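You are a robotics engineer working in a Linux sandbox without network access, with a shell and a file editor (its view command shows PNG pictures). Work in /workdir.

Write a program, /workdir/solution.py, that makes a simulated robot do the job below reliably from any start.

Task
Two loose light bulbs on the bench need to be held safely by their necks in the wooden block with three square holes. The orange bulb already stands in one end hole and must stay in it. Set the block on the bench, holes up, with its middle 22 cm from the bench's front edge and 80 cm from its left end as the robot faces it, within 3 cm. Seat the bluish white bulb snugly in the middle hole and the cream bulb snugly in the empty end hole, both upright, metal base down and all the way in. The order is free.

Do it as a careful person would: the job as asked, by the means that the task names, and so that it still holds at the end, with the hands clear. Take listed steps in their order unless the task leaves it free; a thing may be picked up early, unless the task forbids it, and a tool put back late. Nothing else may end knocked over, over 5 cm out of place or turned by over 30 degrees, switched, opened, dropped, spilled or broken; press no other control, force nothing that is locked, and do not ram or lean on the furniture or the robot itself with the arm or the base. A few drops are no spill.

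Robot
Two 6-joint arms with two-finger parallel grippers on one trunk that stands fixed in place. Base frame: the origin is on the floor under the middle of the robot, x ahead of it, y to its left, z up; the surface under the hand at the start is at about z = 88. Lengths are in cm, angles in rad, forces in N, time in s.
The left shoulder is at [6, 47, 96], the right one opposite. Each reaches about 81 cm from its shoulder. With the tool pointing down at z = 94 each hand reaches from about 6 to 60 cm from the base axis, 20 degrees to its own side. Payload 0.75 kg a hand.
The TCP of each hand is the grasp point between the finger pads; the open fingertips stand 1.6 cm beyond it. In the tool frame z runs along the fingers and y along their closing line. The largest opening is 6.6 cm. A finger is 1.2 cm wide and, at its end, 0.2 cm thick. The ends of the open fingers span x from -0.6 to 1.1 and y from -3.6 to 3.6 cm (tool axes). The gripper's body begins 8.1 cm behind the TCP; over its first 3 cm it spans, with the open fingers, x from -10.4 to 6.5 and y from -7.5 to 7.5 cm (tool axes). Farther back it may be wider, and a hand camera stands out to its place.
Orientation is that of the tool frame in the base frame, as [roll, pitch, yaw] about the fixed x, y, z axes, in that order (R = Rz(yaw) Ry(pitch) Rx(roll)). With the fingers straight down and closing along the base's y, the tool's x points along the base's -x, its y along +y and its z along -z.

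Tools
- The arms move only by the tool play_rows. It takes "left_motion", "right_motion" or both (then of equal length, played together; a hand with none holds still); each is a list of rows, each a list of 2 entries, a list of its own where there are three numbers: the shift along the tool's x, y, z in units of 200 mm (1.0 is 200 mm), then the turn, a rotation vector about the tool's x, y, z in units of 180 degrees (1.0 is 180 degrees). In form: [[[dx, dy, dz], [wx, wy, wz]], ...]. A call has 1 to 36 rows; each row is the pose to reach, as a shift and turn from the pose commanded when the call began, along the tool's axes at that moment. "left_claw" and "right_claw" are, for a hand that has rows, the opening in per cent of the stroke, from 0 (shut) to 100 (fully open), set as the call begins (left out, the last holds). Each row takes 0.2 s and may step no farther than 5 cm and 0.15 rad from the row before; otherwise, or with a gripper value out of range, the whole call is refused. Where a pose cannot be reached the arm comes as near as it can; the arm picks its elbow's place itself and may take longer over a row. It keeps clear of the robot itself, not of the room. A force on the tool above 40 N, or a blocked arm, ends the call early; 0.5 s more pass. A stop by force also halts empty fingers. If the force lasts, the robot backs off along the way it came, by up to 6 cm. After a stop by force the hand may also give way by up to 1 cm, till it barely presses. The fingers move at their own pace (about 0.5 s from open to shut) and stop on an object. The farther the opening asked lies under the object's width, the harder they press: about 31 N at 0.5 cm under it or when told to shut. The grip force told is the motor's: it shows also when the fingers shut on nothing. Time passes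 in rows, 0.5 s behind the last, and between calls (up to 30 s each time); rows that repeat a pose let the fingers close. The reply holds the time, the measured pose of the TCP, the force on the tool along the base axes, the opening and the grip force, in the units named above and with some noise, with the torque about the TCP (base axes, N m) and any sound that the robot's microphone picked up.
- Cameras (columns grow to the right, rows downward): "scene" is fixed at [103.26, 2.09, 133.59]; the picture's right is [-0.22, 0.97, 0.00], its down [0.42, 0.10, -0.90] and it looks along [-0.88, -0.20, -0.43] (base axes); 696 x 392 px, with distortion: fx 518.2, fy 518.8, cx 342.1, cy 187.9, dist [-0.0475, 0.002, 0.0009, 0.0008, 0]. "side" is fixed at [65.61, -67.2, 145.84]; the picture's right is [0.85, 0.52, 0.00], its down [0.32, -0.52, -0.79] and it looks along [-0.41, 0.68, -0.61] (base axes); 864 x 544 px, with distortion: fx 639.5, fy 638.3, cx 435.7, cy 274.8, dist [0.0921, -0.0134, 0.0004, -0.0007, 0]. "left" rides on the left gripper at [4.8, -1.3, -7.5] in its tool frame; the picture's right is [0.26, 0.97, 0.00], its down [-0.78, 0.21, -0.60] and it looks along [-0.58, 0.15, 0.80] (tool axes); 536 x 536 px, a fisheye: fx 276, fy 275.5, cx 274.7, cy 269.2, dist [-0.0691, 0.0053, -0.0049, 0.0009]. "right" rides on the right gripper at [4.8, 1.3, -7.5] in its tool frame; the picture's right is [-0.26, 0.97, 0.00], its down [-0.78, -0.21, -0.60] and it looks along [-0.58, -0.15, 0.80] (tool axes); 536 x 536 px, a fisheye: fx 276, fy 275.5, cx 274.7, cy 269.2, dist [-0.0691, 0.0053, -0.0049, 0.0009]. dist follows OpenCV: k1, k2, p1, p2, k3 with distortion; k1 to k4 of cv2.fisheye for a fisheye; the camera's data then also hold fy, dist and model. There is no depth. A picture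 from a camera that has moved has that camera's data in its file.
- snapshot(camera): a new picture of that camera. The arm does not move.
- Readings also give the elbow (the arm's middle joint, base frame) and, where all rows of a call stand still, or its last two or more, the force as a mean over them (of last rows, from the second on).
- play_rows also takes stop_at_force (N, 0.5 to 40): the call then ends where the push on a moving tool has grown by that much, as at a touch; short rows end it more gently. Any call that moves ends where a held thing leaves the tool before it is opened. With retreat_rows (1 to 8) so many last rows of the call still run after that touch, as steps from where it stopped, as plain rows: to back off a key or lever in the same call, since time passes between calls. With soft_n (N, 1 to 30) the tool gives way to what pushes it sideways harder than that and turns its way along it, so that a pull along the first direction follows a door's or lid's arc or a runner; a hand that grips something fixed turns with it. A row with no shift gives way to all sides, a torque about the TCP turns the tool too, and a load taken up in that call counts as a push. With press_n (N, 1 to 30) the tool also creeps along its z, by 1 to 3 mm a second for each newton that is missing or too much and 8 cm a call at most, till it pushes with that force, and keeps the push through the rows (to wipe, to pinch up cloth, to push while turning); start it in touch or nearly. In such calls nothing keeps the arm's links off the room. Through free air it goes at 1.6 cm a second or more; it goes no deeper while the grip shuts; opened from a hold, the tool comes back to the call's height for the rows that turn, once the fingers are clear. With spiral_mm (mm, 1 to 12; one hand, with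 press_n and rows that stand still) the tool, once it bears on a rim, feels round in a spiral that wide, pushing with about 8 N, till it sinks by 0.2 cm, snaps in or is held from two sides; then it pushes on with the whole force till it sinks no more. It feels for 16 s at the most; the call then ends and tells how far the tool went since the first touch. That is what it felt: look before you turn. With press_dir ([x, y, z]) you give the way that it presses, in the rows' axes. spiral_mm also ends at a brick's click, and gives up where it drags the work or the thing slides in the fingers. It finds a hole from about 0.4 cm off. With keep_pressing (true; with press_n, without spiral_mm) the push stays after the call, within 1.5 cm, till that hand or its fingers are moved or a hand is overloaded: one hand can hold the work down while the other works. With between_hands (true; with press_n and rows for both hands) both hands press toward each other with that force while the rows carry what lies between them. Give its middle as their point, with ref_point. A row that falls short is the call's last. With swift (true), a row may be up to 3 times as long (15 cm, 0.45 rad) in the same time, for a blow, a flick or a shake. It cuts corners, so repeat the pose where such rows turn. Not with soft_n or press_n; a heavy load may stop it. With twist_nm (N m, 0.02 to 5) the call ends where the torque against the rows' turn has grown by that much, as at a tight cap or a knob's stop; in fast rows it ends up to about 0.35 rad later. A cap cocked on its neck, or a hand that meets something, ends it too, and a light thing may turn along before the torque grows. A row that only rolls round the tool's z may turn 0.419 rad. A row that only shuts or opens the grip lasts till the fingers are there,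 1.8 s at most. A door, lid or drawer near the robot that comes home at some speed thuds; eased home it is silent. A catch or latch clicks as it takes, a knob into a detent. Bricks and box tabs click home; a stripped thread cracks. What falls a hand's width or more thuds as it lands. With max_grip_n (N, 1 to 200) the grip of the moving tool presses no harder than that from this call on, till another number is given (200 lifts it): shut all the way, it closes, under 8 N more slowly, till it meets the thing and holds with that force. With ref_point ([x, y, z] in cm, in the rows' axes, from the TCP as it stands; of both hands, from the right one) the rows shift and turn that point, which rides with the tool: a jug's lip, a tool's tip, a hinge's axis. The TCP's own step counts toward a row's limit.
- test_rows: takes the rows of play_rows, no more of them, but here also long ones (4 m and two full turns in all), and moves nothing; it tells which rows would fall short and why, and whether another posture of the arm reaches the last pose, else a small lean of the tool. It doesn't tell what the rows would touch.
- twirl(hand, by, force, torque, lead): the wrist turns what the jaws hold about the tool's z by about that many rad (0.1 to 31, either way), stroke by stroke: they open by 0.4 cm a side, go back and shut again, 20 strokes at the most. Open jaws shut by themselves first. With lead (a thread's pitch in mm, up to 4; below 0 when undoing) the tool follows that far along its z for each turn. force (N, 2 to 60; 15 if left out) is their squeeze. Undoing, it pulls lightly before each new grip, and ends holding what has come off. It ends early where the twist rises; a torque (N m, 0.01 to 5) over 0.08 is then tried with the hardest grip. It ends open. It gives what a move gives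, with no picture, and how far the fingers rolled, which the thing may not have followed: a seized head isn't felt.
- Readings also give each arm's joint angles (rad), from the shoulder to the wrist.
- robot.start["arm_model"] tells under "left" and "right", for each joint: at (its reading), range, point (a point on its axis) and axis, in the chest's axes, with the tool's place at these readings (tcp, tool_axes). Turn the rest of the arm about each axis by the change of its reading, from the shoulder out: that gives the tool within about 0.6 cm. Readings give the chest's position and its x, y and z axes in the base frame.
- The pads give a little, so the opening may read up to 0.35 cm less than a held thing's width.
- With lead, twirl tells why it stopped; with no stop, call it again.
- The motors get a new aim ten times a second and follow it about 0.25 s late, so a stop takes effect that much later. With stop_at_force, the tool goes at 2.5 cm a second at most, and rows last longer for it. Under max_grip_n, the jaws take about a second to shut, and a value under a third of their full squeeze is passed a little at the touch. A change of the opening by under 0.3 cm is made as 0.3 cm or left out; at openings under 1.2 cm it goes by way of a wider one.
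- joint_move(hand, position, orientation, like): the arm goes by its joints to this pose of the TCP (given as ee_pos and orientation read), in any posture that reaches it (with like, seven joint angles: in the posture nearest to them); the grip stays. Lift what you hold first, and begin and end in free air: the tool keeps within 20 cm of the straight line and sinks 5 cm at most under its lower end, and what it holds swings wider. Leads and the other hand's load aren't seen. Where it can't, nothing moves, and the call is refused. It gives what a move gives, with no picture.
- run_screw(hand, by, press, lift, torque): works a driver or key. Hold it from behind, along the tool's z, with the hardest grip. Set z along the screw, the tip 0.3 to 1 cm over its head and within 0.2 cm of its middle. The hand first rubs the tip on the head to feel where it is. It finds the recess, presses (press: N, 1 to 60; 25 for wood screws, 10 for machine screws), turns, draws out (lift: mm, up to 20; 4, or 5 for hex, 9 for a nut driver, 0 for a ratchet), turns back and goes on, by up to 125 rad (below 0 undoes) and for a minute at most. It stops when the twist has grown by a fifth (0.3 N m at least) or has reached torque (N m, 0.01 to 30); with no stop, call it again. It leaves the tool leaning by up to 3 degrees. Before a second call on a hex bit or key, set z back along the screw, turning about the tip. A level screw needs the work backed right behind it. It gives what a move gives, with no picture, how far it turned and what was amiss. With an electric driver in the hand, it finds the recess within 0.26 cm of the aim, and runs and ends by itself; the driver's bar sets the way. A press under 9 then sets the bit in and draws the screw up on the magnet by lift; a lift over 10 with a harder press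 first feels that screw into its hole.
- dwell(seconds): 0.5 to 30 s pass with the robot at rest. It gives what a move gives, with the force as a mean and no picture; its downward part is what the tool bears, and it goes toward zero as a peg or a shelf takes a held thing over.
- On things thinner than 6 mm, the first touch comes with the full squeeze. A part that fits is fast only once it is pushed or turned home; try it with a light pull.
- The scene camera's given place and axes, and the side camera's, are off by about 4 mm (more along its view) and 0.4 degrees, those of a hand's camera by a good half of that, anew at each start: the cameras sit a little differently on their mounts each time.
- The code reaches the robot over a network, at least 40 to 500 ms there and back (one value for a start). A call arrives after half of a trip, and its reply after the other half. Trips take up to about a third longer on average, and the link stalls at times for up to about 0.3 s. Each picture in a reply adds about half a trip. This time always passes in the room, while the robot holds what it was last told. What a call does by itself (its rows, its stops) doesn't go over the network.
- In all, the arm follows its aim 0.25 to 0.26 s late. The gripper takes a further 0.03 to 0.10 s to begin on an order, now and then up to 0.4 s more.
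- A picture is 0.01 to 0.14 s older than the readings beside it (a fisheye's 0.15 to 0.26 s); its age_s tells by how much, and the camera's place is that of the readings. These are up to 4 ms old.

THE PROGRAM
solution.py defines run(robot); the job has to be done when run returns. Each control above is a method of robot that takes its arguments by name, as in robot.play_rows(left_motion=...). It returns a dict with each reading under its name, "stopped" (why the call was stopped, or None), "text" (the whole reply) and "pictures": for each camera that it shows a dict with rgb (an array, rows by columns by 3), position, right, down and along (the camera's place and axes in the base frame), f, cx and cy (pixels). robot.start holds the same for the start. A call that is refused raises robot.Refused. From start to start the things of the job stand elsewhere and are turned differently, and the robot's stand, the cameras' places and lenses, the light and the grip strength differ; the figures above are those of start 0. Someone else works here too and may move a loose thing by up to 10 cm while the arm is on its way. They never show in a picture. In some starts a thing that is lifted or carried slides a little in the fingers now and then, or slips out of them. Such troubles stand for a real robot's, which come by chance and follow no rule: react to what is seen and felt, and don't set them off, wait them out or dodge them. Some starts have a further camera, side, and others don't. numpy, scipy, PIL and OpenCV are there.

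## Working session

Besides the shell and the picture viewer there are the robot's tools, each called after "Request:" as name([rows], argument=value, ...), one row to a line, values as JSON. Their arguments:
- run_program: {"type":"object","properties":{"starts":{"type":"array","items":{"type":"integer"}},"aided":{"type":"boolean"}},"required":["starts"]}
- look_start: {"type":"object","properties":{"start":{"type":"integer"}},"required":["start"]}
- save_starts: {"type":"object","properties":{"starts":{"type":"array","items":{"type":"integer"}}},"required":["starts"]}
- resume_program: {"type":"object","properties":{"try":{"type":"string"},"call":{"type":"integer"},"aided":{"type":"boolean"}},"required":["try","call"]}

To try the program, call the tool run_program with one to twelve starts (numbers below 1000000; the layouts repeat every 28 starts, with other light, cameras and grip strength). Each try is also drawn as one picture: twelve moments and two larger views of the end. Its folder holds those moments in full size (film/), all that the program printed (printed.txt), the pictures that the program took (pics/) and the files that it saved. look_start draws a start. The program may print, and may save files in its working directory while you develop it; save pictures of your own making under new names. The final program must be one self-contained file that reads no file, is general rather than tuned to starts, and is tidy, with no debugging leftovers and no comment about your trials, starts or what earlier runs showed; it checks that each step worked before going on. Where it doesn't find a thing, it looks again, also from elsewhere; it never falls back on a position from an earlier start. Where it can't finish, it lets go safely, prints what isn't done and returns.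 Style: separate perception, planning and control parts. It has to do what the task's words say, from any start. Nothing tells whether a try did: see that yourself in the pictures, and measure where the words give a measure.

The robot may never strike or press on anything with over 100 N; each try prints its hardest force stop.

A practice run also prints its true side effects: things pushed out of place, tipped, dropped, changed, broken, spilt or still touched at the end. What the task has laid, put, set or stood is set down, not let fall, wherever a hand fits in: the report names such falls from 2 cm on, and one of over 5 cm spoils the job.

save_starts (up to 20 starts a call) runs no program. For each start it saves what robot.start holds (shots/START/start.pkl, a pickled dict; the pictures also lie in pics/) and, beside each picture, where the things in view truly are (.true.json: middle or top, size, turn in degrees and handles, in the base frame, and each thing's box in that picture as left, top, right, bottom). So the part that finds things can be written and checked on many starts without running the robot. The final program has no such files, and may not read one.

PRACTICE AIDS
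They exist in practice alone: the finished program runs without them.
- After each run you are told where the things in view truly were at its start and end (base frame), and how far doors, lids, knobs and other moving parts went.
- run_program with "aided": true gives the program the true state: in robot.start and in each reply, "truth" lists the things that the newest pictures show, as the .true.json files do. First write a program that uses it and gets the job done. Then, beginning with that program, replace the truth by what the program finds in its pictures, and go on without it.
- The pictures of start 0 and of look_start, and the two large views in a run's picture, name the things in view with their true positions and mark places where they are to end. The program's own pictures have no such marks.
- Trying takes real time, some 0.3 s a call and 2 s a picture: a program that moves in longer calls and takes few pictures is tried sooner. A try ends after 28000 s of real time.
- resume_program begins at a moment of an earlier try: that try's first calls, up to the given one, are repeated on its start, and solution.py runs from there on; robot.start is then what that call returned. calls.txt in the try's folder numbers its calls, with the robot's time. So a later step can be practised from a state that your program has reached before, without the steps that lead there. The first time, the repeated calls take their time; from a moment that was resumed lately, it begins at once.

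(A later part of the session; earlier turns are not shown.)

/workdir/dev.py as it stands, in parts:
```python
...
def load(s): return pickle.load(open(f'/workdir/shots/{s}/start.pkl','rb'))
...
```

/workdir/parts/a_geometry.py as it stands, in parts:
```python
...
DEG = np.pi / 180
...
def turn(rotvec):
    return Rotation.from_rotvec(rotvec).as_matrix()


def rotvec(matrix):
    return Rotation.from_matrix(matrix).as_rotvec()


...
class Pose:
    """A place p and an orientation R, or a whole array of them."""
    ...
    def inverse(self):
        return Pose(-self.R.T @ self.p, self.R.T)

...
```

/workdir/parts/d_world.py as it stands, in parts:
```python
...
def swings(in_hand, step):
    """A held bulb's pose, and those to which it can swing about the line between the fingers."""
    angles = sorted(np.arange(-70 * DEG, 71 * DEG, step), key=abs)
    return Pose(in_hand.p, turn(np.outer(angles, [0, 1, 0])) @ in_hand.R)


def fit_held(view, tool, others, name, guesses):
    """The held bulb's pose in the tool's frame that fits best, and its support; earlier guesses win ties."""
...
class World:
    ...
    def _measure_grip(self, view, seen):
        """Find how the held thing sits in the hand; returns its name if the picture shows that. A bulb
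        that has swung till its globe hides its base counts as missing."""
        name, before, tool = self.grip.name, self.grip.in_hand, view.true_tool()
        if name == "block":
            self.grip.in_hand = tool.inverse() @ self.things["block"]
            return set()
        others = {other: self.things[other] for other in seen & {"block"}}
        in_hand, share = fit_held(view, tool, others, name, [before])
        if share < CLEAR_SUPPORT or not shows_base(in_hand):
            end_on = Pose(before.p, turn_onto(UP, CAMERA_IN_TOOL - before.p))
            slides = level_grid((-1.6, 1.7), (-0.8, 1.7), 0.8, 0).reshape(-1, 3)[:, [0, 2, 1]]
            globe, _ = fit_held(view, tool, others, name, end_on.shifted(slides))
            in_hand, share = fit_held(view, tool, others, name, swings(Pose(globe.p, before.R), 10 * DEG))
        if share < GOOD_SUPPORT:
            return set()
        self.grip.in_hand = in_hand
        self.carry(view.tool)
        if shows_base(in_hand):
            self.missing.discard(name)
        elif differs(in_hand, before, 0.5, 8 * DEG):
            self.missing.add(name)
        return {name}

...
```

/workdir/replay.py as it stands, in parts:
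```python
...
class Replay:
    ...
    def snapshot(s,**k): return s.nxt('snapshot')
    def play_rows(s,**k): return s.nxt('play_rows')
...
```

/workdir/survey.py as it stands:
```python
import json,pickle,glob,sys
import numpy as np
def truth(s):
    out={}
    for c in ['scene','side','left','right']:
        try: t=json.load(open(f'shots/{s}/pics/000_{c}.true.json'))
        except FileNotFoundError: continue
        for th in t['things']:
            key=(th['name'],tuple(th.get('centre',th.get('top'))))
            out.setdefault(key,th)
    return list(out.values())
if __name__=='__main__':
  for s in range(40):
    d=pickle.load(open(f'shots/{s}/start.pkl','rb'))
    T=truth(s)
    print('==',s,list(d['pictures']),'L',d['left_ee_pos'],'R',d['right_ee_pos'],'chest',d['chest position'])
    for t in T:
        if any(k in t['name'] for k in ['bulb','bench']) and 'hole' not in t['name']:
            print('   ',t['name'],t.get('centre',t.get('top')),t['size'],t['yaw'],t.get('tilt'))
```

```bash
cd /workdir && cat show.py dev.py; cat parts/b_vision.py
```

```text
# python3 show.py scale run:call ... : redo the update and draw it
from dev import *
sc=float(sys.argv[1]); ims=[]; R={}
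for a in sys.argv[2:]:
    d,k=a.split(':'); r=R.setdefault(d,None) or Run(d); R[d]=r
    w,v,c,T=r.at(int(k)); t=time.time(); seen=w.update(v,c)
    print(a,c,f'{time.time()-t:.1f}s','seen',seen,'missing',w.missing,{n:tuple(np.round(support(v,n,w.things),2).tolist()) for n in w.things})
    ims.append(draw(v,w.things,sc))
tile(ims,min(len(ims),3),'tmp/a.png',sys.argv[2:])
import pickle,json,glob,sys,os,time
exec(''.join(open(f).read() for f in sorted(glob.glob('/workdir/parts/[a-z]_*.py'))))
from survey import truth
from tile import tile
def load(s): return pickle.load(open(f'/workdir/shots/{s}/start.pkl','rb'))
NAMES={'warm white bulb':'cream','daylight bulb':'bluish','amber bulb':'orange'}
def true_things(T):
    out={}
    for t in T:
        if t['name']=='bulb holding block': out['block']=on_bench(*t['centre'][:2],t['yaw']*DEG)
        elif t['name']=='repair bench top': out['corner']=on_bench(t['top'][0]-38,t['top'][1]+90)
        elif t['name'] in NAMES and t.get('tilt',0)<8: out[NAMES[t['name']]]=Pose(np.array(t['centre'])+[0,0,GLOBE_HEIGHT-5.3])
    return out
def start_things(s):
    T=true_things(truth(s%28+28) if s%28<12 else []); T.update(true_things(truth(s%28))); return T
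def mkview(r,c,m=np.zeros(3)):
    tool=Pose(r[c+'_ee_pos'],Rotation.from_euler('xyz',r[c+'_orientation']).as_matrix()) if c in HANDS else None
    v=View(r['pictures'][c],tool,r.get(c+'_opening',6.6),m); v.rgb=r['pictures'][c]['rgb']; return v
def draw(v,things,sc=1.0):
    im=cv2.resize(np.ascontiguousarray(v.rgb[:,:,::-1]),None,fx=sc,fy=sc,interpolation=cv2.INTER_CUBIC)
    cs,_=cv2.findContours(cv2.resize(v.free,None,fx=sc,fy=sc).astype(np.uint8),cv2.RETR_LIST,cv2.CHAIN_APPROX_NONE); cv2.drawContours(im,cs,-1,(255,0,255),1)
    for n in things:
        o=visible_outline(v,n,things)
        for u,k in zip(v.project(o.points),o.kinds): cv2.circle(im,tuple(((u+.5)*sc).astype(int)),1,[(0,0,255),(0,255,0),(255,0,0),(0,255,255)][k],-1)
    return im
def unplain(o):
    if isinstance(o,tuple) and o and o[0]=='Pose': return Pose(o[1],Rotation.from_matrix(o[2]).as_matrix())
    if isinstance(o,tuple) and o and o[0]=='Grip': return Grip(o[1],o[2],unplain(o[3]))
    if isinstance(o,tuple) and o and o[0]=='Belief': return Belief(o[1],o[2])
    if isinstance(o,dict): return {k:unplain(v) for k,v in o.items()}
    if isinstance(o,set): return set(o)
    return o
class Run:
    def __init__(s,d):
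        s.d=d=glob.glob(f'/workdir/runs/{d}')[0]; s.log=pickle.load(open(f'{d}/log.pkl','rb')); s.states=pickle.load(open(f'{d}/states.pkl','rb'))
        r=s.log[0][2]; s.arms={h:Arm(r['arm_model'][h],Pose(r['chest position'],np.transpose(r['chest axes']))) for h in HANDS}
    def at(s,k,cam=None):
        """world (before the update), view, camera, truth at call k"""
        _,camera,st,tool,m,opening,s.edges=next(e for e in s.states if e[0]==k and cam in (None,e[1]))
        w=World(s.arms,[]); vars(w).update(unplain(st))
        p=s.log[k][2]['pictures'][camera]; p={**p,'rgb':cv2.imdecode(p['rgb'],1)}
        v=View(p,unplain(tool),opening,m) if camera in HANDS else View(p); v.rgb=p['rgb']
        return w,v,camera,s.log[k][2].get('truth')


# ======================================================================================
# Perception: pictures
# ======================================================================================

FISHEYE_FIELD = 1.05
CHANNEL_WEIGHTS = np.array([1.0, 1.5, 2.5], np.float32)
FINGER_HULL = np.array([  # x, y beyond the pad, z in the tool's frame
    [-0.6, -0.1, 2.0], [0.9, -0.1, 2.0], [-0.6, 0.5, 2.0], [0.9, 0.5, 2.0],
    [-2.4, 0.1, -5.5], [3.2, 0.1, -5.5], [-2.4, 2.9, -4.5], [3.2, 2.9, -4.5]])
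FINGER_SILHOUETTES = np.array([  # of the open finger nearer to the camera, and of the other
    [[-0.94, 3.48, -3.0], [-0.46, 3.48, 2.25], [0.67, 3.48, 2.2], [2.46, 3.48, -3.0]],
    [[-1.42, -3.48, -3.0], [-0.36, -3.48, 2.04], [0.7, -3.48, 2.04], [2.25, -3.48, -3.0]]])


class View:
    """A picture with its camera. Its channels are brightness, warmth (red less blue) and
    greenness, all relative to the bench top, which takes out the light and the colour cast."""

    def __init__(self, picture, tool=None, opening=FULL_OPENING, mount_error=np.zeros(3)):
        axes = np.column_stack([picture[key] for key in ("right", "down", "along")])
        self.told = Pose(picture["position"], Rotation.from_matrix(axes).as_matrix())
        if tool is not None:
            self.told = self.told.shifted(tool.R @ mount_error)
        self.pose = self.told
        self.tool = tool
        self.focal = np.array([picture["f"], picture.get("fy", picture["f"])], float)
        self.centre = np.array([picture["cx"], picture["cy"]], float)
        self.dist = np.array(picture.get("dist", np.zeros(5)), float)
        self.fisheye = picture.get("model") == "fisheye"
        rgb = np.asarray(picture["rgb"], np.float32)
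        self.free = self._free_pixels(rgb.shape[:2], opening)
        red, green, blue = cv2.split(rgb / self._bench_colour(rgb))
        self.image = cv2.merge([(red + green + blue) / 3, red - blue, green - (red + blue) / 2])
        slope = ndimage.gaussian_filter1d(cv2.blur(self.image, (1, 5))[::5], 1.0, axis=1, order=1)
        self.grain = np.percentile(norm(slope * CHANNEL_WEIGHTS)[self.free[::5] > 0], 35) + 0.0005

    def lens(self, points):
        """Pixels of points that are given in the camera's frame; far off where out of sight."""
        x, y, z = np.moveaxis(points, -1, 0)
        radius = np.maximum(np.hypot(x, y), 1e-9)
        angle = np.arctan2(radius, z)
        if self.fisheye:
            scale = angle * np.polyval([*self.dist[3::-1], 1], angle ** 2) / radius
            flat = np.stack([x * scale, y * scale], -1)
        else:
            k1, k2, p1, p2, k3 = self.dist
            a, b = x / np.maximum(z, 1e-6), y / np.maximum(z, 1e-6)
            r2 = a * a + b * b
            scale = np.polyval([k3, k2, k1, 1], np.minimum(r2, 4))
            flat = np.stack([a * scale + 2 * p1 * a * b + p2 * (r2 + 2 * a * a),
                             b * scale + 2 * p2 * a * b + p1 * (r2 + 2 * b * b)], -1)
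        in_front = angle < (1.5 if self.fisheye else 1.0)
        return np.where(in_front[..., None], flat * self.focal + self.centre, -1e4)

    def project(self, points):
        return self.lens(self.pose.local(points))

    def sees(self, pixels):
        return sample(self.free, pixels) > 0.99

    def true_tool(self):
        """Where the tool truly is, going by the camera's fitted pose."""
        return self.pose @ self.told.inverse() @ self.tool

    def _free_pixels(self, shape, opening):
        """1 where the picture shows the room, 0 on its border and on the fingers."""
        free = np.zeros(shape, np.float32)
        free[2:-2, 2:-2] = 1
        if self.fisheye:
            rim = self.lens(np.array([np.sin(FISHEYE_FIELD), 0, np.cos(FISHEYE_FIELD)]))
            rows, columns = np.indices(shape)
            free *= np.hypot(columns - self.centre[0], rows - self.centre[1]) < rim[0] - self.centre[0]
        if self.tool is not None:
            a, b = np.triu_indices(len(FINGER_HULL), 1)
            wires = np.linspace(FINGER_HULL[a], FINGER_HULL[b], 12).reshape(-1, 3)
            for side in (-1, 1):
                pixels = self.project(self.tool.place((wires + [0, opening / 2, 0]) * [1, side, 1]))
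                cv2.fillConvexPoly(free, cv2.convexHull(pixels[pixels[:, 0] > -1e3].astype(np.int32)), 0)
        return free

    def _bench_colour(self, rgb):
        """The colour of the bright, grey stretches at the bench's level in front of the robot."""
        pixels = self.project(level_grid((24, 64), (-60, 90), 0.7, BENCH_Z).reshape(-1, 3))
        pixels = pixels[self.sees(pixels)]
        if len(pixels) < 20:
            return np.full(3, 175, np.float32)
        colours = sample(rgb, pixels)
        greyness = colours.sum(1) * (1 - 2.5 * np.ptp(colours, axis=1) / (colours.max(1) + 1))
        return np.median(colours[greyness >= np.percentile(greyness, 55)], axis=0) + 1


def sample(image, pixels):
    """The image's values at any array of pixel positions; 0 outside the image."""
    pixels = np.asarray(pixels, np.float32)
    flat = pixels.reshape(-1, 2)
    padded = np.pad(flat, ((0, 512 - len(flat) % 512), (0, 0))).reshape(-1, 512, 2)
    values = cv2.remap(image, padded, None, cv2.INTER_LINEAR)
    return values.reshape(-1, *image.shape[2:])[:len(flat)].reshape(pixels.shape[:-1] + image.shape[2:])


def level_grid(x_span, y_span, step, z):
    x, y = np.meshgrid(np.arange(*x_span, step), np.arange(*y_span, step), indexing="ij")
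    return np.stack([x, y, np.full(x.shape, z)], -1)


def woodiness(colours):
    """From 0 for the bench and the white bulbs to 1 for wood, lit or shaded."""
    return np.clip((colours[..., 1] / (colours[..., 0] + 0.03) - 0.2) / 0.25, 0, 1)


# ======================================================================================
# Perception: outlines of the things, and fitting them to a picture's edges
# ======================================================================================

ANY_EDGE, WOOD_EDGE, BRIGHT_EDGE, DARK_LINE = range(4)
NEAR_REACH = 5  # pixels


@dataclass
class Outline:
    """Points on a thing's visible edges, the directions along and across each edge, and what each
    looks like. The direction across points to the wooden or brighter side."""
    points: np.ndarray
    along: np.ndarray
    across: np.ndarray
    kinds: np.ndarray

    def __getitem__(self, chosen):
        return Outline(*(column[chosen] for column in vars(self).values()))

    def __add__(self, other):
        return Outline(*map(np.concatenate, zip(vars(self).values(), vars(other).values())))


def hit_block(block, eye, rays):
    """How far each ray runs till it meets the block; infinite where it misses."""
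    start, heading = block.local(eye), rays @ block.R + 1e-12
    planes = (BLOCK_BOXES[None] - start) / heading[:, None, None]
    enter, leave = planes.min(2).max(2), planes.max(2).min(2)
    return np.where((enter < leave) & (enter > 0), enter, np.inf).min(1)


def hit_balls(balls, eye, rays):
    """How far each ray runs till it meets one of the balls; infinite where it misses."""
    offsets = balls[:, :3] - eye
    along = rays @ offsets.T
    depth = balls[:, 3] ** 2 - (norm(offsets) ** 2 - along ** 2)
    reached = np.where((depth > 0) & (along > 0), along - np.sqrt(np.abs(depth)), np.inf)
    return reached.min(1, initial=np.inf)


def block_outline(block, eye):
    """The block's silhouette, and the rims of the collars' bright tops."""
    points = block.place(BLOCK_EDGES[0])
    distance = norm(points - eye)
    along = BLOCK_EDGES[1] @ block.R.T
    across = unit(np.cross(points - eye, along))
    wood, top, met = [], [], []
    for side in (1, -1):
        rays = unit(points + side * 0.08 * across - eye)
        reach = hit_block(block, eye, rays)
        wood.append(np.isfinite(reach))
        reach = np.where(wood[-1], reach, 1e3)
        top.append(np.abs(block.local(eye + rays * reach[:, None])[:, 2] - BLOCK_HEIGHT) < 1e-3)
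        met.append(reach - distance)
    silhouette = wood[0] != wood[1]
    visible = (np.abs(np.minimum(*met)) < 0.45) & (silhouette | (top[0] != top[1]))
    sign = np.where(np.where(silhouette, wood[0], top[0]), 1.0, -1.0)
    return Outline(points, along, across * sign[:, None], np.where(silhouette, WOOD_EDGE, BRIGHT_EDGE))[visible]


def bulb_outline(bulb, eye):
    """A bulb's silhouette and the dark ring above its base."""
    here = bulb.local(eye)
    range_, height = max(np.hypot(*here[:2]), 1e-6), here[2] + GLOBE_HEIGHT
    facing = azimuth_of(here)

    def on_wall(heights, radii, angles):
        out = np.column_stack([np.cos(facing + angles), np.sin(facing + angles), 0 * angles])
        return out * np.c_[radii] + np.outer(heights - GLOBE_HEIGHT, UP), out

    to_eye = unit(here)
    angles = np.linspace(0, 2 * np.pi, 48, endpoint=False)
    out = np.column_stack([np.cos(angles), np.sin(angles), 0 * angles]) @ turn_onto(UP, to_eye).T
    upper = PROFILE[PROFILE[:, 0] > 5]
    skin = on_wall(*np.repeat(upper, 60, 0).T, np.tile(np.linspace(-np.pi, np.pi, 60), len(upper)))[0]
    flat = (skin - here) / np.maximum((here - skin) @ to_eye, 0.1)[:, None]
    nearness = np.exp(400 * (flat @ out.T - (flat @ out.T).max(0)) * norm(here) / 10)
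    globe = nearness.T @ skin / nearness.sum(0)[:, None]
    on_globe = globe[:, 2] > -1.6
    globe = globe[on_globe]
    parts = [(globe, out[on_globe])]

    heights = np.r_[np.linspace(0.5, BASE_LENGTH - 0.3, 7), np.linspace(BASE_LENGTH + 0.4, 6.2, 12)]
    on_neck = heights > BASE_LENGTH
    radii = np.where(on_neck, np.interp(heights, *PROFILE.T), BASE_RADIUS)
    slopes = on_neck * (np.interp(heights + 0.1, *PROFILE.T) - np.interp(heights - 0.1, *PROFILE.T)) / 0.2
    cosine = (radii + slopes * (height - heights)) / range_
    grazed = np.abs(cosine) < 1
    for side in (1, -1):
        wall, out = on_wall(heights[grazed], radii[grazed], side * np.arccos(cosine[grazed]))
        parts.append((wall, out - np.outer(slopes[grazed], UP)))

    arc = np.linspace(-1.1, 1.1, 10)
    for level_, radius, angles in ((FOOT_CHAMFER, FOOT_RADIUS, arc + np.pi * (height < 0)),
                                   (BASE_LENGTH, BASE_RADIUS, arc)):
        rim, out = on_wall(np.full(10, level_), np.full(10, radius), angles)
        parts.append((rim, np.cross(rim - here, np.cross(UP, out))))

    points, across = (np.concatenate(column) for column in zip(*parts))
    index = np.arange(len(points))
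    kinds = np.where(index >= len(points) - 10, DARK_LINE, ANY_EDGE)
    balls, rays = bulb_balls(Pose([0, 0, 0])), unit(points - here)
    globe_reach = hit_balls(balls[:1] - [0, 0, 0, 0.1], here, rays)
    hidden = np.where(index < len(globe), np.isfinite(hit_balls(balls[1:], here, rays)),
                      np.where(kinds == DARK_LINE, globe_reach < norm(points - here), np.isfinite(globe_reach)))
    along = unit(np.cross(rays, across))
    return Outline(bulb.place(points), along @ bulb.R.T, unit(across) @ bulb.R.T, kinds)[~hidden]


def polygon_outline(frame, corners, normal, counts):
    """Edges from corner to corner in a plane, brighter on the left as seen against its normal."""
    sides = list(zip(corners, corners[1:], counts))
    points = np.concatenate([np.linspace(a, b, count + 2)[1:-1] for a, b, count in sides])
    along = np.concatenate([np.tile(unit(b - a), (count, 1)) for a, b, count in sides])
    return Outline(frame.place(points), along @ frame.R.T, np.cross(normal, along) @ frame.R.T,
                   np.full(len(points), BRIGHT_EDGE))


def front_outline(front, _eye):
    """A stretch of the bench top's front edge; the frame's x points onto the bench."""
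    return polygon_outline(front, np.array([[0, 35, 0], [0, -35, 0]]), UP, [90])


def corner_outline(corner, _eye):
    """The bench top's left end and front edge, near the corner between them."""
    return polygon_outline(corner, np.array([[22, 0, 0], [0, 0, 0], [0, -22, 0]]), UP, [45, 45])


def fingers_outline(tool, eye):
    """The dark, open fingers as the camera on their hand sees them."""
    side = [1, np.sign(tool.local(eye)[1]), 1]
    near, far = (polygon_outline(tool, corners * side, [0, -1, 0], [12, 6, 12]) for corners in FINGER_SILHOUETTES)
    return near + far


OUTLINE_OF = {"block": block_outline, "front": front_outline, "corner": corner_outline,
              "fingers": fingers_outline, **dict.fromkeys(HOLE_OF, bulb_outline)}


def visible_outline(view, name, things):
    """The part of a thing's outline that neither the fingers nor the other things hide."""
    eye = view.pose.p
    outline = OUTLINE_OF[name](things[name], eye)
    outline = outline[view.sees(view.project(outline.points))]
    rays, distance = unit(outline.points - eye), norm(outline.points - eye)
    clear = np.ones(len(rays), bool)
    for other, pose in things.items():
        if other == "block" != name:
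            clear &= hit_block(pose, eye, rays) > distance - 0.1
        elif other in HOLE_OF and other != name:
            clear &= hit_balls(bulb_balls(pose) + [0, 0, 0, 0.2], eye, rays) > distance
    return outline[clear]


def pixel_normals(view, outline):
    """The outline's pixels, and the unit normals of its edges in the picture."""
    pixels = view.project(outline.points)
    normals = unit(view.project(outline.points + 0.01 * outline.along) - pixels)[:, ::-1] * [1, -1]
    side = np.sum(normals * (view.project(outline.points + 0.01 * outline.across) - pixels), 1)
    return pixels, normals * np.where(side < 0, -1, 1)[:, None]


def find_edges(view, pixels, normals, kinds, reach):
    """For each outline point: how far along its normal the picture's edge lies, and how clear it is."""
    offsets = np.arange(-reach - 4, reach + 5, dtype=float)
    lines = pixels[:, None] + offsets[:, None] * normals[:, None]
    sideways = (normals[:, ::-1] * [1, -1])[:, None]
    band = np.array([sample(view.image, lines + k * sideways) for k in (-2, -1, 0, 1, 2)])
    profile = band.mean(0)
    slope = ndimage.gaussian_filter1d(profile, 1.0, axis=1, order=1)
    side_slope = ndimage.gaussian_filter1d((band[3:].sum(0) - band[:2].sum(0)) / 6, 1.0, axis=1)
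    parallel = norm(side_slope * CHANNEL_WEIGHTS) < 0.45 * norm(slope * CHANNEL_WEIGHTS) + view.grain
    trough = ndimage.gaussian_filter1d(profile[..., 0], 1.2, axis=1, order=2)
    wood_gain = ndimage.gaussian_filter1d(woodiness(profile), 2.0, axis=1, order=1)
    strength = np.choose(kinds[:, None], [
        (norm(slope * CHANNEL_WEIGHTS) - view.grain) / (3.5 * view.grain),
        (slope[..., 1] - 0.5 * slope[..., 0]) * (wood_gain > 0.04) / 0.04,
        slope[..., 0] / 0.025,
        trough / 0.012])
    before, peak, after = strength[:, 3:-5], strength[:, 4:-4], strength[:, 5:-3]
    usable = ndimage.minimum_filter1d(view.sees(lines), 5, axis=1) & (parallel | (kinds[:, None] == DARK_LINE))
    is_edge = (peak >= before) & (peak > after) & (peak > 0.3) & usable[:, 4:-4]
    clearness = np.where(is_edge, peak / (1 + np.abs(peak)), 0)
    misfit = offsets[4:-4] / reach
    if reach > NEAR_REACH:
        misfit = (offsets[4:-4] - normals @ common_shift(clearness, normals, reach)[:, None]) / (2 + reach / 4)
    best = np.argmax(clearness * np.exp(-0.5 * misfit ** 2), 1)
    before, peak, after, clearness = (a[np.arange(len(best)), best] for a in (before, peak, after, clearness))
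    fraction = 0.5 * (after - before) / np.maximum(2 * peak - before - after, 1e-6)
    return best - reach + fraction * (clearness > 0), clearness


def common_shift(clearness, normals, reach):
    """The shift of a whole outline in the picture that brings the most points near clear edges."""
    votes = ndimage.grey_dilation(clearness, structure=-(np.arange(-5, 6)[None] / (2 + reach / 6)) ** 2)
    shifts = level_grid((-reach, reach), (-reach, reach), max(1, reach / 14), 0)[..., :2].reshape(-1, 2)
    shifts = shifts[norm(shifts) < reach]
    tally = np.take_along_axis(votes, np.rint(normals @ shifts.T).astype(int) + reach, 1).sum(0)
    return shifts[np.argmax(tally * (1 - 0.25 * (norm(shifts) / reach) ** 2))]


def edge_terms(view, name, things, reach):
    """What the picture's edges ask of a thing: its outline's points, how each point's pixel moves
    across its edge with the point, and each edge's offset and clearness."""
    outline = visible_outline(view, name, things)
    if not len(outline.points):
        return np.zeros((0, 3)), np.zeros((0, 3)), np.zeros(0), np.zeros(0)
    pixels, normals = pixel_normals(view, outline)
    offsets, clearness = find_edges(view, pixels, normals, outline.kinds, reach)
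    moved = view.project(outline.points[:, None] + 0.01 * np.eye(3)) - pixels[:, None]
    return outline.points, np.sum(moved * normals[:, None], 2) / 0.01, offsets, clearness


def edge_equations(view, things, names, reach):
    """Linear equations for the shifts and turns of the named things, and of the "camera" if named,
    that bring the outlines onto the edges: their rows, right sides and weights."""
    poses = {**things, "camera": view.pose}
    equations = []
    for name in (name for name in names if name != "camera"):
        points, gradient, offsets, clearness = edge_terms(view, name, things, reach)
        rows = np.zeros((len(points), len(names), 6))
        for moved, sign in ((name, 1), ("camera", -1)):
            if moved in names:
                rows[:, names.index(moved)] = sign * np.hstack([gradient, np.cross(points - poses[moved].p, gradient)])
        equations.append((rows.reshape(len(points), 6 * len(names)), offsets, clearness / (1.2 + 0.3 * reach) ** 2))
    return [np.concatenate(column) for column in zip(*equations)]


def fit(view, things, spreads, reaches, shared=0):
    """Move the things named in spreads, and the "camera" if named, till the outlines lie on the
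    picture's edges. Each is held back by its own spread in shift and turn, and by a covariance that
    they share. Returns the fitted things; the view's pose is changed in place."""
    names = list(spreads)
    priors = {**things, "camera": view.pose}
    poses = dict(priors)
    stiffness = np.linalg.inv(np.diag(np.concatenate(list(spreads.values())) ** 2) + shared)
    for reach in reaches:
        rows, offsets, weights = edge_equations(view, without(poses, "camera"), names, reach)
        drift = np.concatenate([poses[name] - priors[name] for name in names])
        step = np.zeros(len(drift))
        for tolerance in (reach, reach * 0.5, reach * 0.35, reach * 0.35):
            weighted = rows.T * weights / (1 + ((offsets - rows @ step) / tolerance) ** 2)
            step = np.linalg.solve(weighted @ rows + stiffness, weighted @ offsets - stiffness @ drift)
        for name, change in zip(names, step.reshape(-1, 6)):
            poses[name] = poses[name] + change
        view.pose = poses["camera"]
    return without(poses, "camera")


def on_edges(view, name, things):
    """The points of a thing's visible outline, and whether each lies on an edge."""
    points, gradient, offsets, clearness = edge_terms(view, name, things, NEAR_REACH)
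    return points, (np.abs(offsets) < 0.9 + 0.07 * norm(gradient)) & (clearness > 0)


def support(view, name, things):
    """The share of a thing's visible outline that lies on edges, and the number of its points."""
    points, supported = on_edges(view, name, things)
    return supported.sum() / max(len(points), 1), len(points)


def supported_stem(view, name, things):
    """How many points of a bulb's neck and base lie on edges."""
    points, supported = on_edges(view, name, things)
    return np.sum(supported & (norm(points - things[name].p) > GLOBE + 0.5))


def spread(shift, height, lean, yaw):
    return np.array([shift, shift, height, lean, lean, yaw])


def mount_error_of(picture, tool):
    """How far a hand's camera sits from its told place, in the tool's frame, going by the open fingers."""
    view = View(picture)
    seen = fit(view, {"fingers": tool}, {"fingers": spread(0.25, 0.25, 1e-4, 1e-4)}, (16, 12, 8, 5, 3, 3))
    return -tool.local(seen["fingers"].p) if support(view, "fingers", seen)[0] > 0.7 else np.zeros(3)
```

```bash
cd /workdir && OMP_NUM_THREADS=1 python3 show.py 1 014_start11:120 014_start11:125
```

```text
014_start11:120 left 0.5s seen {'orange', 'bluish', 'block'} missing set() {'block': (0.89, 88.0), 'orange': (0.72, 46.0), 'cream': (0.15, 27.0), 'bluish': (0.89, 71.0)}
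014_start11:125 left 1.6s seen {'orange', 'block'} missing set() {'block': (0.9, 118.0), 'orange': (0.85, 47.0), 'cream': (0.29, 24.0), 'bluish': (0.79, 62.0)}
```

View /workdir/tmp/a.png

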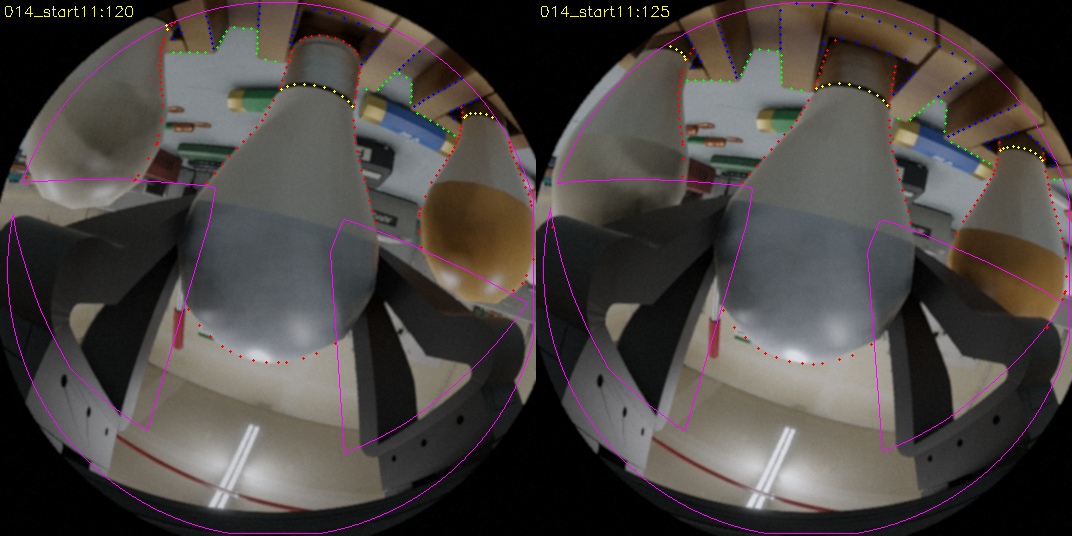

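```bash
cd /workdir && python3 - <<'EOF'
p='parts/d_world.py'; s=open(p).read()
s=s.replace("in_hand, share = fit_held(view, tool, others, name, swings(Pose(globe.p, before.R), 10 * DEG))","in_hand, share = fit_held(view, tool, others, name, [before, *swings(Pose(globe.p, before.R), 10 * DEG)])")
open(p,'w').write(s)
EOF
cat t19.py; OMP_NUM_THREADS=1 python3 show.py 1 014_start11:125 014_start11:126 014_start11:140 014_start11:154 014_start11:164; grep -v "moved" runs/014_start7/log.txt | cut -c1-200 | sed -n '1,32p'
```

```text
from dev import *
r=Run('013_start5')
for k in (144,147,150,153,157,161):
    w,v,c,T=r.at(k); t=time.time(); seen=w.update(v,c); g=w.grip.in_hand
    print(k,f'{time.time()-t:.1f}s',seen,w.missing,g.p.round(2),g.z.round(2),shows_base(g))
014_start11:125 left 2.2s seen {'orange', 'block', 'bluish'} missing set() {'block': (0.89, 119.0), 'orange': (0.85, 47.0), 'cream': (0.29, 24.0), 'bluish': (0.82, 62.0)}
014_start11:126 left 2.2s seen {'orange', 'block', 'bluish'} missing set() {'block': (0.9, 117.0), 'orange': (0.89, 47.0), 'cream': (0.29, 24.0), 'bluish': (0.83, 64.0)}
014_start11:140 left 2.1s seen {'orange', 'block', 'bluish'} missing set() {'block': (0.91, 116.0), 'orange': (0.82, 49.0), 'cream': (0.3, 23.0), 'bluish': (0.8, 64.0)}
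014_start11:154 left 1.8s seen {'orange', 'block', 'bluish'} missing set() {'block': (0.9, 115.0), 'orange': (0.93, 46.0), 'cream': (0.17, 24.0), 'bluish': (0.82, 66.0)}
014_start11:164 left 2.4s seen {'orange', 'block', 'bluish'} missing set() {'block': (0.91, 89.0), 'orange': (0.71, 49.0), 'cream': (0.19, 27.0), 'bluish': (0.85, 72.0)}
[  0     0] mount {'left': '[-0.15 0.12 0.16]', 'right': '[-0.01 -0.03 -0.19]'}
[  0     0]   look scene 3.0s bl[60.1 -22.3 89.4]y91e[-0.1 0.3 0.0]+1 cr[44.4 -29.3 93.3]e[-0.0 0.4 0.0] or[60.0 -14.3 93.8]e[-0.2 0.3 0.0] bl[41.2 7.8 93.3]e[-0.3 0.1 0.0] 
[  0     0]   look side 0.6s bl[60.3 -22.4 89.4]y90e[0.1 0.2 0.0]+0 cr[44.5 -29.5 93.3]e[0.1 0.2 0.0] or[60.3 -14.4 93.8]e[0.1 0.2 0.0] bl[41.5 7.9 93.3]e[0.0 0.2 0.0] 
[  4    13]   look left 3.0s bl[41.5 7.7 93.3]e[0.0 0.0 0.0]  J[-0.4 0.1 -0.2 1.5 -0.6 0.7] flex[0.0 0.0 -0.0]
[  7    20]  edge front ('[29.1 5.0 88.0]', '-0.3')
[  7    20]   look left 0.2s bl[41.6 7.8 93.3]e[0.1 0.1 0.0]  J[-1.1 0.1 -0.2 2.8 -0.6 -1.8] flex[0.0 0.0 -0.0]
[ 10    25]  edge front ('[30.3 5.0 88.0]', '-0.8')
[ 10    25]   look left 0.4s cr[44.5 -29.6 93.3]e[0.1 0.1 0.0] or[60.4 -14.4 93.8]e[0.2 0.2 0.0]  J[-1.0 0.1 -0.2 2.9 -0.7 -2.4] flex[0.0 0.0 -0.1]
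[ 14    36]  edge corner ('[30.3 85.0 88.0]', '-0.0')
[ 14    36]   look left 0.0s   J[-1.0 0.1 -0.2 2.9 -0.7 -2.4] flex[0.0 0.0 -0.0]
[ 17    41]  edge corner ('[30.3 84.9 88.0]', '-0.2')
[ 17    41]   look left 0.0s   J[-1.0 0.1 -0.2 2.9 -0.7 -2.4] flex[-0.0 0.0 -0.0]
[ 17    41] GOAL [52.4 4.9 88.0] 0.1
[ 17    41] PLAN 1.4s right bluish c3.3 take [41.8 8.0 95.9] az36 tilt55 to [60.4 -22.4 96.3] | right cream c2.6 take [44.7 -29.3 95.8] az54 tilt45 to [60.4 -30.4 96.3] | right block c3.8 take [60.4 -
[ 17    41] LIFT_BULB
[ 17    41] TAKE
[ 23    58]   look right 3.5s or[57.0 -13.8 93.3]e[-3.2 0.8 -0.5] bl[49.0 4.2 90.2]l76e[-0.5 -0.0 -0.2]L78  J[0.7 0.0 0.0 -1.5 0.1 -0.6] flex[-0.0 0.0 0.0]
[ 23    58] TROUBLE elsewhere than planned for: orange
[ 23    58] RECOVER
[ 23    58] PLAN 20.6s left bluish c3.8 take [46.7 5.3 90.6] az-25 tilt33 to [40.4 -4.0 95.8] | right orange c2.6 take [57.2 -13.6 95.8] az54 tilt45 to [60.4 -14.4 96.3] | right bluish c2.7 take [40.5
[ 23    58] LIFT_BULB
[ 23    58] TAKE
[ 29   100]   look left 3.7s bl[60.2 -22.5 89.4]y90e[0.0 0.1 0.0]-0 cr[44.4 -29.7 93.3]e[-0.0 0.0 0.0] or?[57.4 -13.8 93.3]e[-2.8 0.8 -0.5] bl[49.6 4.3 90.3]l78e[0.1 0.1 -0.1]L78  J[-1.0 0.0 -0.2 2.8 
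[ 30   100]   look scene 3.3s bl[60.2 -22.5 89.4]y90e[0.0 0.1 0.0]+0 cr[44.4 -29.7 93.3]e[-0.0 0.0 0.0] or?[57.4 -13.8 93.3]e[-2.8 0.8 -0.5] bl[49.6 4.3 90.3]l77e[0.1 0.1 -0.1]L78 
[ 31   100]   look side 4.2s bl[60.3 -22.5 89.4]y90e[0.1 0.1 0.0]+0 cr[44.4 -29.6 93.3]e[0.0 0.1 0.0] or[60.3 -14.5 93.8]e[0.1 0.1 0.0] bl[49.6 4.3 90.3]l77e[0.1 0.1 -0.1]L78 
[ 31   100] TROUBLE elsewhere than planned for: orange
[ 31   100] RECOVER
[ 31   100] PLAN 9.2s left bluish c3.8 take [47.2 5.3 90.6] az-24 tilt33 to [40.3 -4.0 95.8] | right bluish c2.7 take [40.4 -3.7 95.8] az78 tilt45 to [60.3 -22.5 96.3] | right cream c2.5 take [44.6 -2
[ 31   100] LIFT_BULB
[ 31   100] TAKE
[ 33   122]   look left 3.4s bl[60.3 -22.5 89.4]y90e[0.1 0.1 0.0]+0 cr[44.4 -29.7 93.3]e[0.0 0.0 0.0] bl[49.6 4.3 90.3]l78e[0.1 0.1 -0.1]L78  J[-1.0 0.1 -0.2 2.9 -0.6 -2.4] flex[-0.0 0.1 -0.1]
[ 36   130]   look left 0.1s bl[60.3 -22.5 89.4]y90e[0.1 0.1 0.0]+0 bl[49.6 4.3 90.3]l78e[0.1 0.1 -0.1]L78  J[-1.0 0.0 -0.2 2.8 -0.6 -2.4] flex[-0.0 0.1 -0.1]
```

```bash
cd /workdir && grep -v "moved" runs/014_start1/log.txt | cut -c1-220 | sed -n '10,75p' | sed 's/ J\[.*flex\[[^]]*\]//'
```

```text
[ 14    34]   look left 0.0s  
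[ 17    38]  edge corner ('[25.1 84.9 88.0]', '0.1')
[ 17    38]   look left 0.0s  
[ 17    38] GOAL [47.2 4.9 88.0] 0.1
[ 17    38] PLAN 5.1s right block c2.7 take [45.9 -16.3 90.8] az90 tilt35 to [47.2 4.9 88.0] | left bluish c4.0 take [43.3 21.6 95.9] az42 tilt55 to [47.2 4.9 96.3] | right cream c2.5 take [33.1 -24.0 95.8] az12 tilt45 t
[ 17    38] DRAG_BLOCK
[ 17    38] TAKE
[ 22    55]   look right 0.5s bl[45.8 -7.2 89.4]y90e[0.0 0.0 0.0]-0 or[45.8 0.8 93.8]e[0.0 0.0 0.0] 
[ 25    59]   look right 0.5s bl[45.8 -7.2 89.4]y90e[-0.0 -0.0 0.0]-0 or[45.8 0.8 93.8]e[0.0 -0.0 0.0] 
[ 28    62]   look right 0.6s bl[45.8 -7.2 89.4]y90e[-0.0 0.0 0.0]-0 or[45.8 0.8 93.8]e[-0.0 0.0 0.0] bl[43.0 21.4 93.3]e[0.0 0.1 0.0] 
[ 33    70]    jaws right 6.01 F[-8 -6 4]
[ 36    74]   look right 0.6s bl[46.6 -1.4 89.4]y84e[-0.1 0.1 0.0]-0 or[47.5 6.5 93.8]e[-0.0 0.1 0.0] bl[43.0 21.3 93.3]e[0.0 -0.0 0.0] 
[ 39    78]   look right 0.5s bl[47.5 4.9 89.4]y75e[-0.1 0.1 0.0]+0 or[49.5 12.7 93.8]e[-0.1 0.1 0.0] 
[ 39    78] LET_GO
[ 40    80]    jaws right 6.6 F[-13 -10 0]
[ 42    83]   look right 0.6s bl[47.5 4.9 89.4]y75e[-0.1 -0.0 0.0]-0 or[49.6 12.6 93.8]e[0.0 0.0 0.0] bl[43.0 21.3 93.3]e[-0.0 -0.0 0.0] 
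[ 43    83]   look scene 2.3s bl[47.6 4.9 89.4]y75e[-0.0 -0.0 0.0]-0 or[49.6 12.6 93.8]e[0.0 -0.0 0.0] bl[43.0 21.3 93.3]e[-0.0 -0.0 0.0] 
[ 43    83] PLAN 1.6s left bluish c4.0 take [43.1 21.0 95.8] az-66 tilt45 to [47.6 4.9 96.3] | right cream c2.5 take [33.0 -24.1 95.8] az12 tilt45 to [45.5 -2.9 96.3]
[ 43    83] LIFT_BULB
[ 43    83] TAKE
[ 47    98]   look left 4.1s bl[47.6 4.8 89.4]y75e[-0.0 -0.1 0.0]-0 or[49.7 12.5 93.8]e[0.1 -0.1 0.0] bl[51.8 16.2 90.3]l77e[-1.9 -2.0 -0.1]L78 
[ 47    98] TROUBLE elsewhere than planned for: bluish
[ 47    98] RECOVER
[ 47    98] PLAN 0.3s left bluish c5.2 take [51.3 18.6 90.6] az-99 tilt43 to [47.6 4.8 96.3] | right cream c2.5 take [33.0 -24.1 95.8] az12 tilt45 to [45.5 -2.9 96.3]
[ 47    98] LIFT_BULB
[ 47    98] TAKE
[ 51   112]   look left 3.7s bl[47.6 4.8 89.4]y75e[-0.0 -0.1 0.0]-0 or[49.7 12.5 93.8]e[0.1 -0.1 0.0] bl[53.8 18.0 90.3]l78e[0.1 -0.2 -0.1]L78 
[ 51   112] TROUBLE elsewhere than planned for: bluish
[ 51   112] RECOVER
[ 51   112] PLAN 29.6s right block c2.8 take [45.2 -4.1 90.8] az75 tilt44 to [43.2 -15.0 88.0] | left bluish c3.8 take [51.3 18.7 90.6] az-15 tilt33 to [35.2 4.0 95.8] | right bluish c2.6 take [35.3 4.2 95.8] az60 tilt35
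[ 51   112] DRAG_BLOCK
[ 51   112] TAKE
[ 56   154]   look right 3.3s bl[47.6 4.8 89.4]y75e[-0.0 -0.1 0.0]-0 or[49.7 12.5 93.8]e[0.1 -0.1 0.0] 
[ 59   160]   look right 0.7s bl[47.6 4.8 89.4]y75e[-0.0 -0.1 0.0]-0 or[49.7 12.5 93.8]e[0.1 -0.1 0.0] bl[53.8 18.0 90.3]l77e[0.1 -0.2 -0.1]L78 
[ 63   165]   look right 0.6s bl[47.6 4.8 89.4]y75e[-0.0 -0.1 0.0]-0 or[49.7 12.5 93.8]e[0.1 -0.1 0.0] bl[53.8 17.9 90.3]l78e[0.1 -0.3 -0.1]L78 
[ 67   169]   look right 0.7s bl[47.6 4.8 89.4]y75e[-0.0 -0.1 0.0]-0 or[49.7 12.5 93.8]e[0.1 -0.1 0.0] bl[53.8 17.9 90.3]l77e[0.1 -0.3 -0.1]L78 
[ 72   177]    jaws right 5.97 F[-3 -0 -1]
[ 75   181]   look right 2.9s bl[47.5 -3.2 89.4]y81e[-0.1 -0.0 0.0]+0 or[48.7 4.7 93.8]e[-0.1 -0.0 0.0] 
[ 78   188]   look right 0.7s bl[47.7 -12.0 89.4]y88e[0.0 0.0 0.0]-0 or[48.0 -4.0 93.8]e[-0.0 0.0 0.0] bl[53.8 17.9 90.3]l77e[0.1 -0.3 -0.1]L78 
[ 81   192]   look right 0.6s bl[43.2 -15.0 89.4]y90e[-0.0 -0.0 0.0]-0 or[43.2 -7.0 93.8]e[0.0 -0.0 0.0] 
[ 81   192] LET_GO
[ 82   195]    jaws right 6.6 F[13 2 -6]
[ 84   198]   look right 0.6s bl[43.2 -15.1 89.4]y90e[-0.0 -0.1 0.0]-0 or[43.3 -7.1 93.8]e[0.1 -0.1 0.0] cr[32.7 -24.2 93.3]e[-0.1 -0.1 0.0] 
[ 85   198]   look scene 2.9s bl[43.2 -15.1 89.4]y90e[-0.0 -0.1 0.0]-0 cr[32.7 -24.2 93.3]e[-0.1 -0.1 0.0] 
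[ 85   198] PLAN 9.0s left bluish c3.9 take [51.4 18.8 90.6] az-21 tilt33 to [35.2 4.0 95.8] | right bluish c2.6 take [35.3 4.2 95.8] az60 tilt35 to [43.2 -15.1 96.3] | right cream c2.4 take [33.0 -24.1 95.8] az18 tilt35
[ 85   198] LIFT_BULB
[ 85   198] TAKE
[ 90   225]   look left 0.6s bl[43.2 -15.1 89.4]y90e[-0.0 -0.1 0.0]-0 or[43.2 -7.1 93.8]e[0.0 -0.1 0.0] bl[53.8 18.0 90.3]l78e[0.1 -0.2 -0.1]L78 
[ 93   229]   look left 0.1s bl[43.2 -15.1 89.4]y90e[-0.0 -0.1 0.0]-0 bl[53.8 18.0 90.3]l78e[0.1 -0.2 -0.1]L78 
[ 96   232]   look left 0.1s bl[53.8 18.0 90.3]l78e[0.1 -0.2 -0.1]L78 
[100   239]    jaws left 5.41 F[-7 4 1]
[101   239]   look left 0.1s bl[53.8 17.9 90.3]l78e[0.1 -0.2 -0.1]L78  inhand[0.05 0.12 -0.19] ax[-0.70 0.09 -0.71]
[104   242]   look left 0.1s bl[54.0 17.9 91.8]l78e[0.2 -0.2 -0.2]L78  inhand[0.04 0.08 -0.08] ax[-0.70 0.10 -0.70]
[104   242] PLAN 7.8s left bluish c3.9 take None to [35.2 4.0 95.8] | right bluish c2.6 take [35.3 4.2 95.8] az60 tilt35 to [43.2 -15.1 96.3] | right cream c2.4 take [33.0 -24.1 95.8] az18 tilt35 to [43.1 -23.1 96.3] | r
[104   242] PUT_BULB
[107   256]   look left 2.8s bl[48.3 14.4 93.1]l64e[0.2 -0.2 -0.1]L64  inhand[-0.01 0.13 -0.08] ax[-0.70 0.09 -0.70]
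[110   265]   look left 0.4s or[43.2 -7.1 93.8]e[0.0 -0.1 0.0] bl[41.0 9.4 94.3]l32e[0.0 -0.1 0.0]L32  inhand[-0.07 0.09 -0.16] ax[-0.71 0.10 -0.70]
[113   272]   look left 0.1s bl[43.2 -15.2 89.4]y90e[0.0 -0.2 0.0]-0 bl[35.1 3.9 95.0]e[0.0 -0.1 0.0]L1  inhand[-0.05 0.02 -0.07] ax[-0.71 0.09 -0.70]
[117   275]   look left 0.1s bl[35.1 4.0 94.1]e[-0.0 -0.1 0.0]L1  inhand[-0.03 0.03 -0.09] ax[-0.71 0.10 -0.70]
[121   279]   look left 0.1s bl[35.2 3.8 93.3]l1e[0.0 -0.2 -0.0]L1  inhand[-0.03 0.04 -0.09] ax[-0.71 0.09 -0.70]
[121   279] LET_GO
[122   281]    jaws left 6.6 F[0 -1 4]
[124   284]   look left 1.1s bl[43.2 -15.2 89.4]y90e[0.0 -0.2 0.0]-0 or[43.2 -7.2 93.8]e[0.0 -0.2 0.0] cr[32.7 -24.2 93.3]e[-0.1 -0.1 0.0] bl[35.4 3.9 93.3]e[0.1 -0.1 0.0]  J[-0.5 0.1 -0.2 1.1 -0.6 2.2] flex[-0.0 0.1 0.0
[125   284]   look scene 1.3s bl[43.2 -15.2 89.4]y90e[-0.0 -0.2 0.0]-0 or[43.2 -7.2 93.8]e[0.0 -0.2 0.0] cr[32.7 -24.3 93.3]e[-0.1 -0.2 0.0] bl[35.3 3.9 93.3]e[0.0 -0.1 0.0] 
[125   284] PLAN 3.0s right bluish c2.6 take [35.5 4.1 95.8] az60 tilt35 to [43.2 -15.2 96.3] | right cream c2.4 take [33.0 -24.2 95.8] az18 tilt35 to [43.1 -23.2 96.3] | right block c2.6 take [43.1 -24.4 90.8] az90 tilt
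[125   284] LIFT_BULB
```

```bash
cd /workdir && sed -n 40,50p runs/014_start1/calls.txt | cut -c1-200; cat > mkreplay.py <<'EOF'
# python3 mkreplay.py run first last piece : solution.py that replays calls in pieces with snapshots
import sys,pickle
d,a,b,n=sys.argv[1],*map(int,sys.argv[2:5])
L=pickle.load(open(f'/workdir/runs/{d}/log.pkl','rb'))
calls=[(name,kw) for name,kw,r in L[a:b+1]]
src=open('/workdir/parts/a_geometry.py').read()+f'''
CALLS={calls!r}
def run(robot):
    for name,kw in CALLS:
        if name!='play_rows': continue
        key=[k for k in kw if k.endswith('motion')][0]; hand=key[:-7]
        rows=np.array(kw[key]); P=Pose(rows[:,0]*20,turn(rows[:,1]*np.pi)); base=Pose([0,0,0])
        for i in range(0,len(P),{n}):
            Q=base.inverse()@P[i:i+{n}]; base=P[min(i+{n},len(P))-1]
            r=robot.play_rows(**{{key:np.stack([Q.p/20,rotvec(Q.R)/np.pi],1).tolist()}})
            s=robot.snapshot(camera='scene')
            print(hand,r[hand+'_ee_pos'],'elbow',r[hand+'_elbow'],[(t['name'][:4],t['centre'],t.get('tilt',0)) for t in s['truth'] if t['name'] in ('daylight bulb','warm white bulb')])
'''
open('/workdir/solution.py','w').write(src)
EOF
python3 mkreplay.py 014_start1 44 46 3
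```

```text
40 80.3 s play_rows
41 83.3 s play_rows
42 83.5 s snapshot
43 84.3 s snapshot
44 93.4 s play_rows
45 97.0 s play_rows
46 98.1 s play_rows
47 98.2 s snapshot
48 106.8 s play_rows
49 110.9 s play_rows
50 111.9 s play_rows
```

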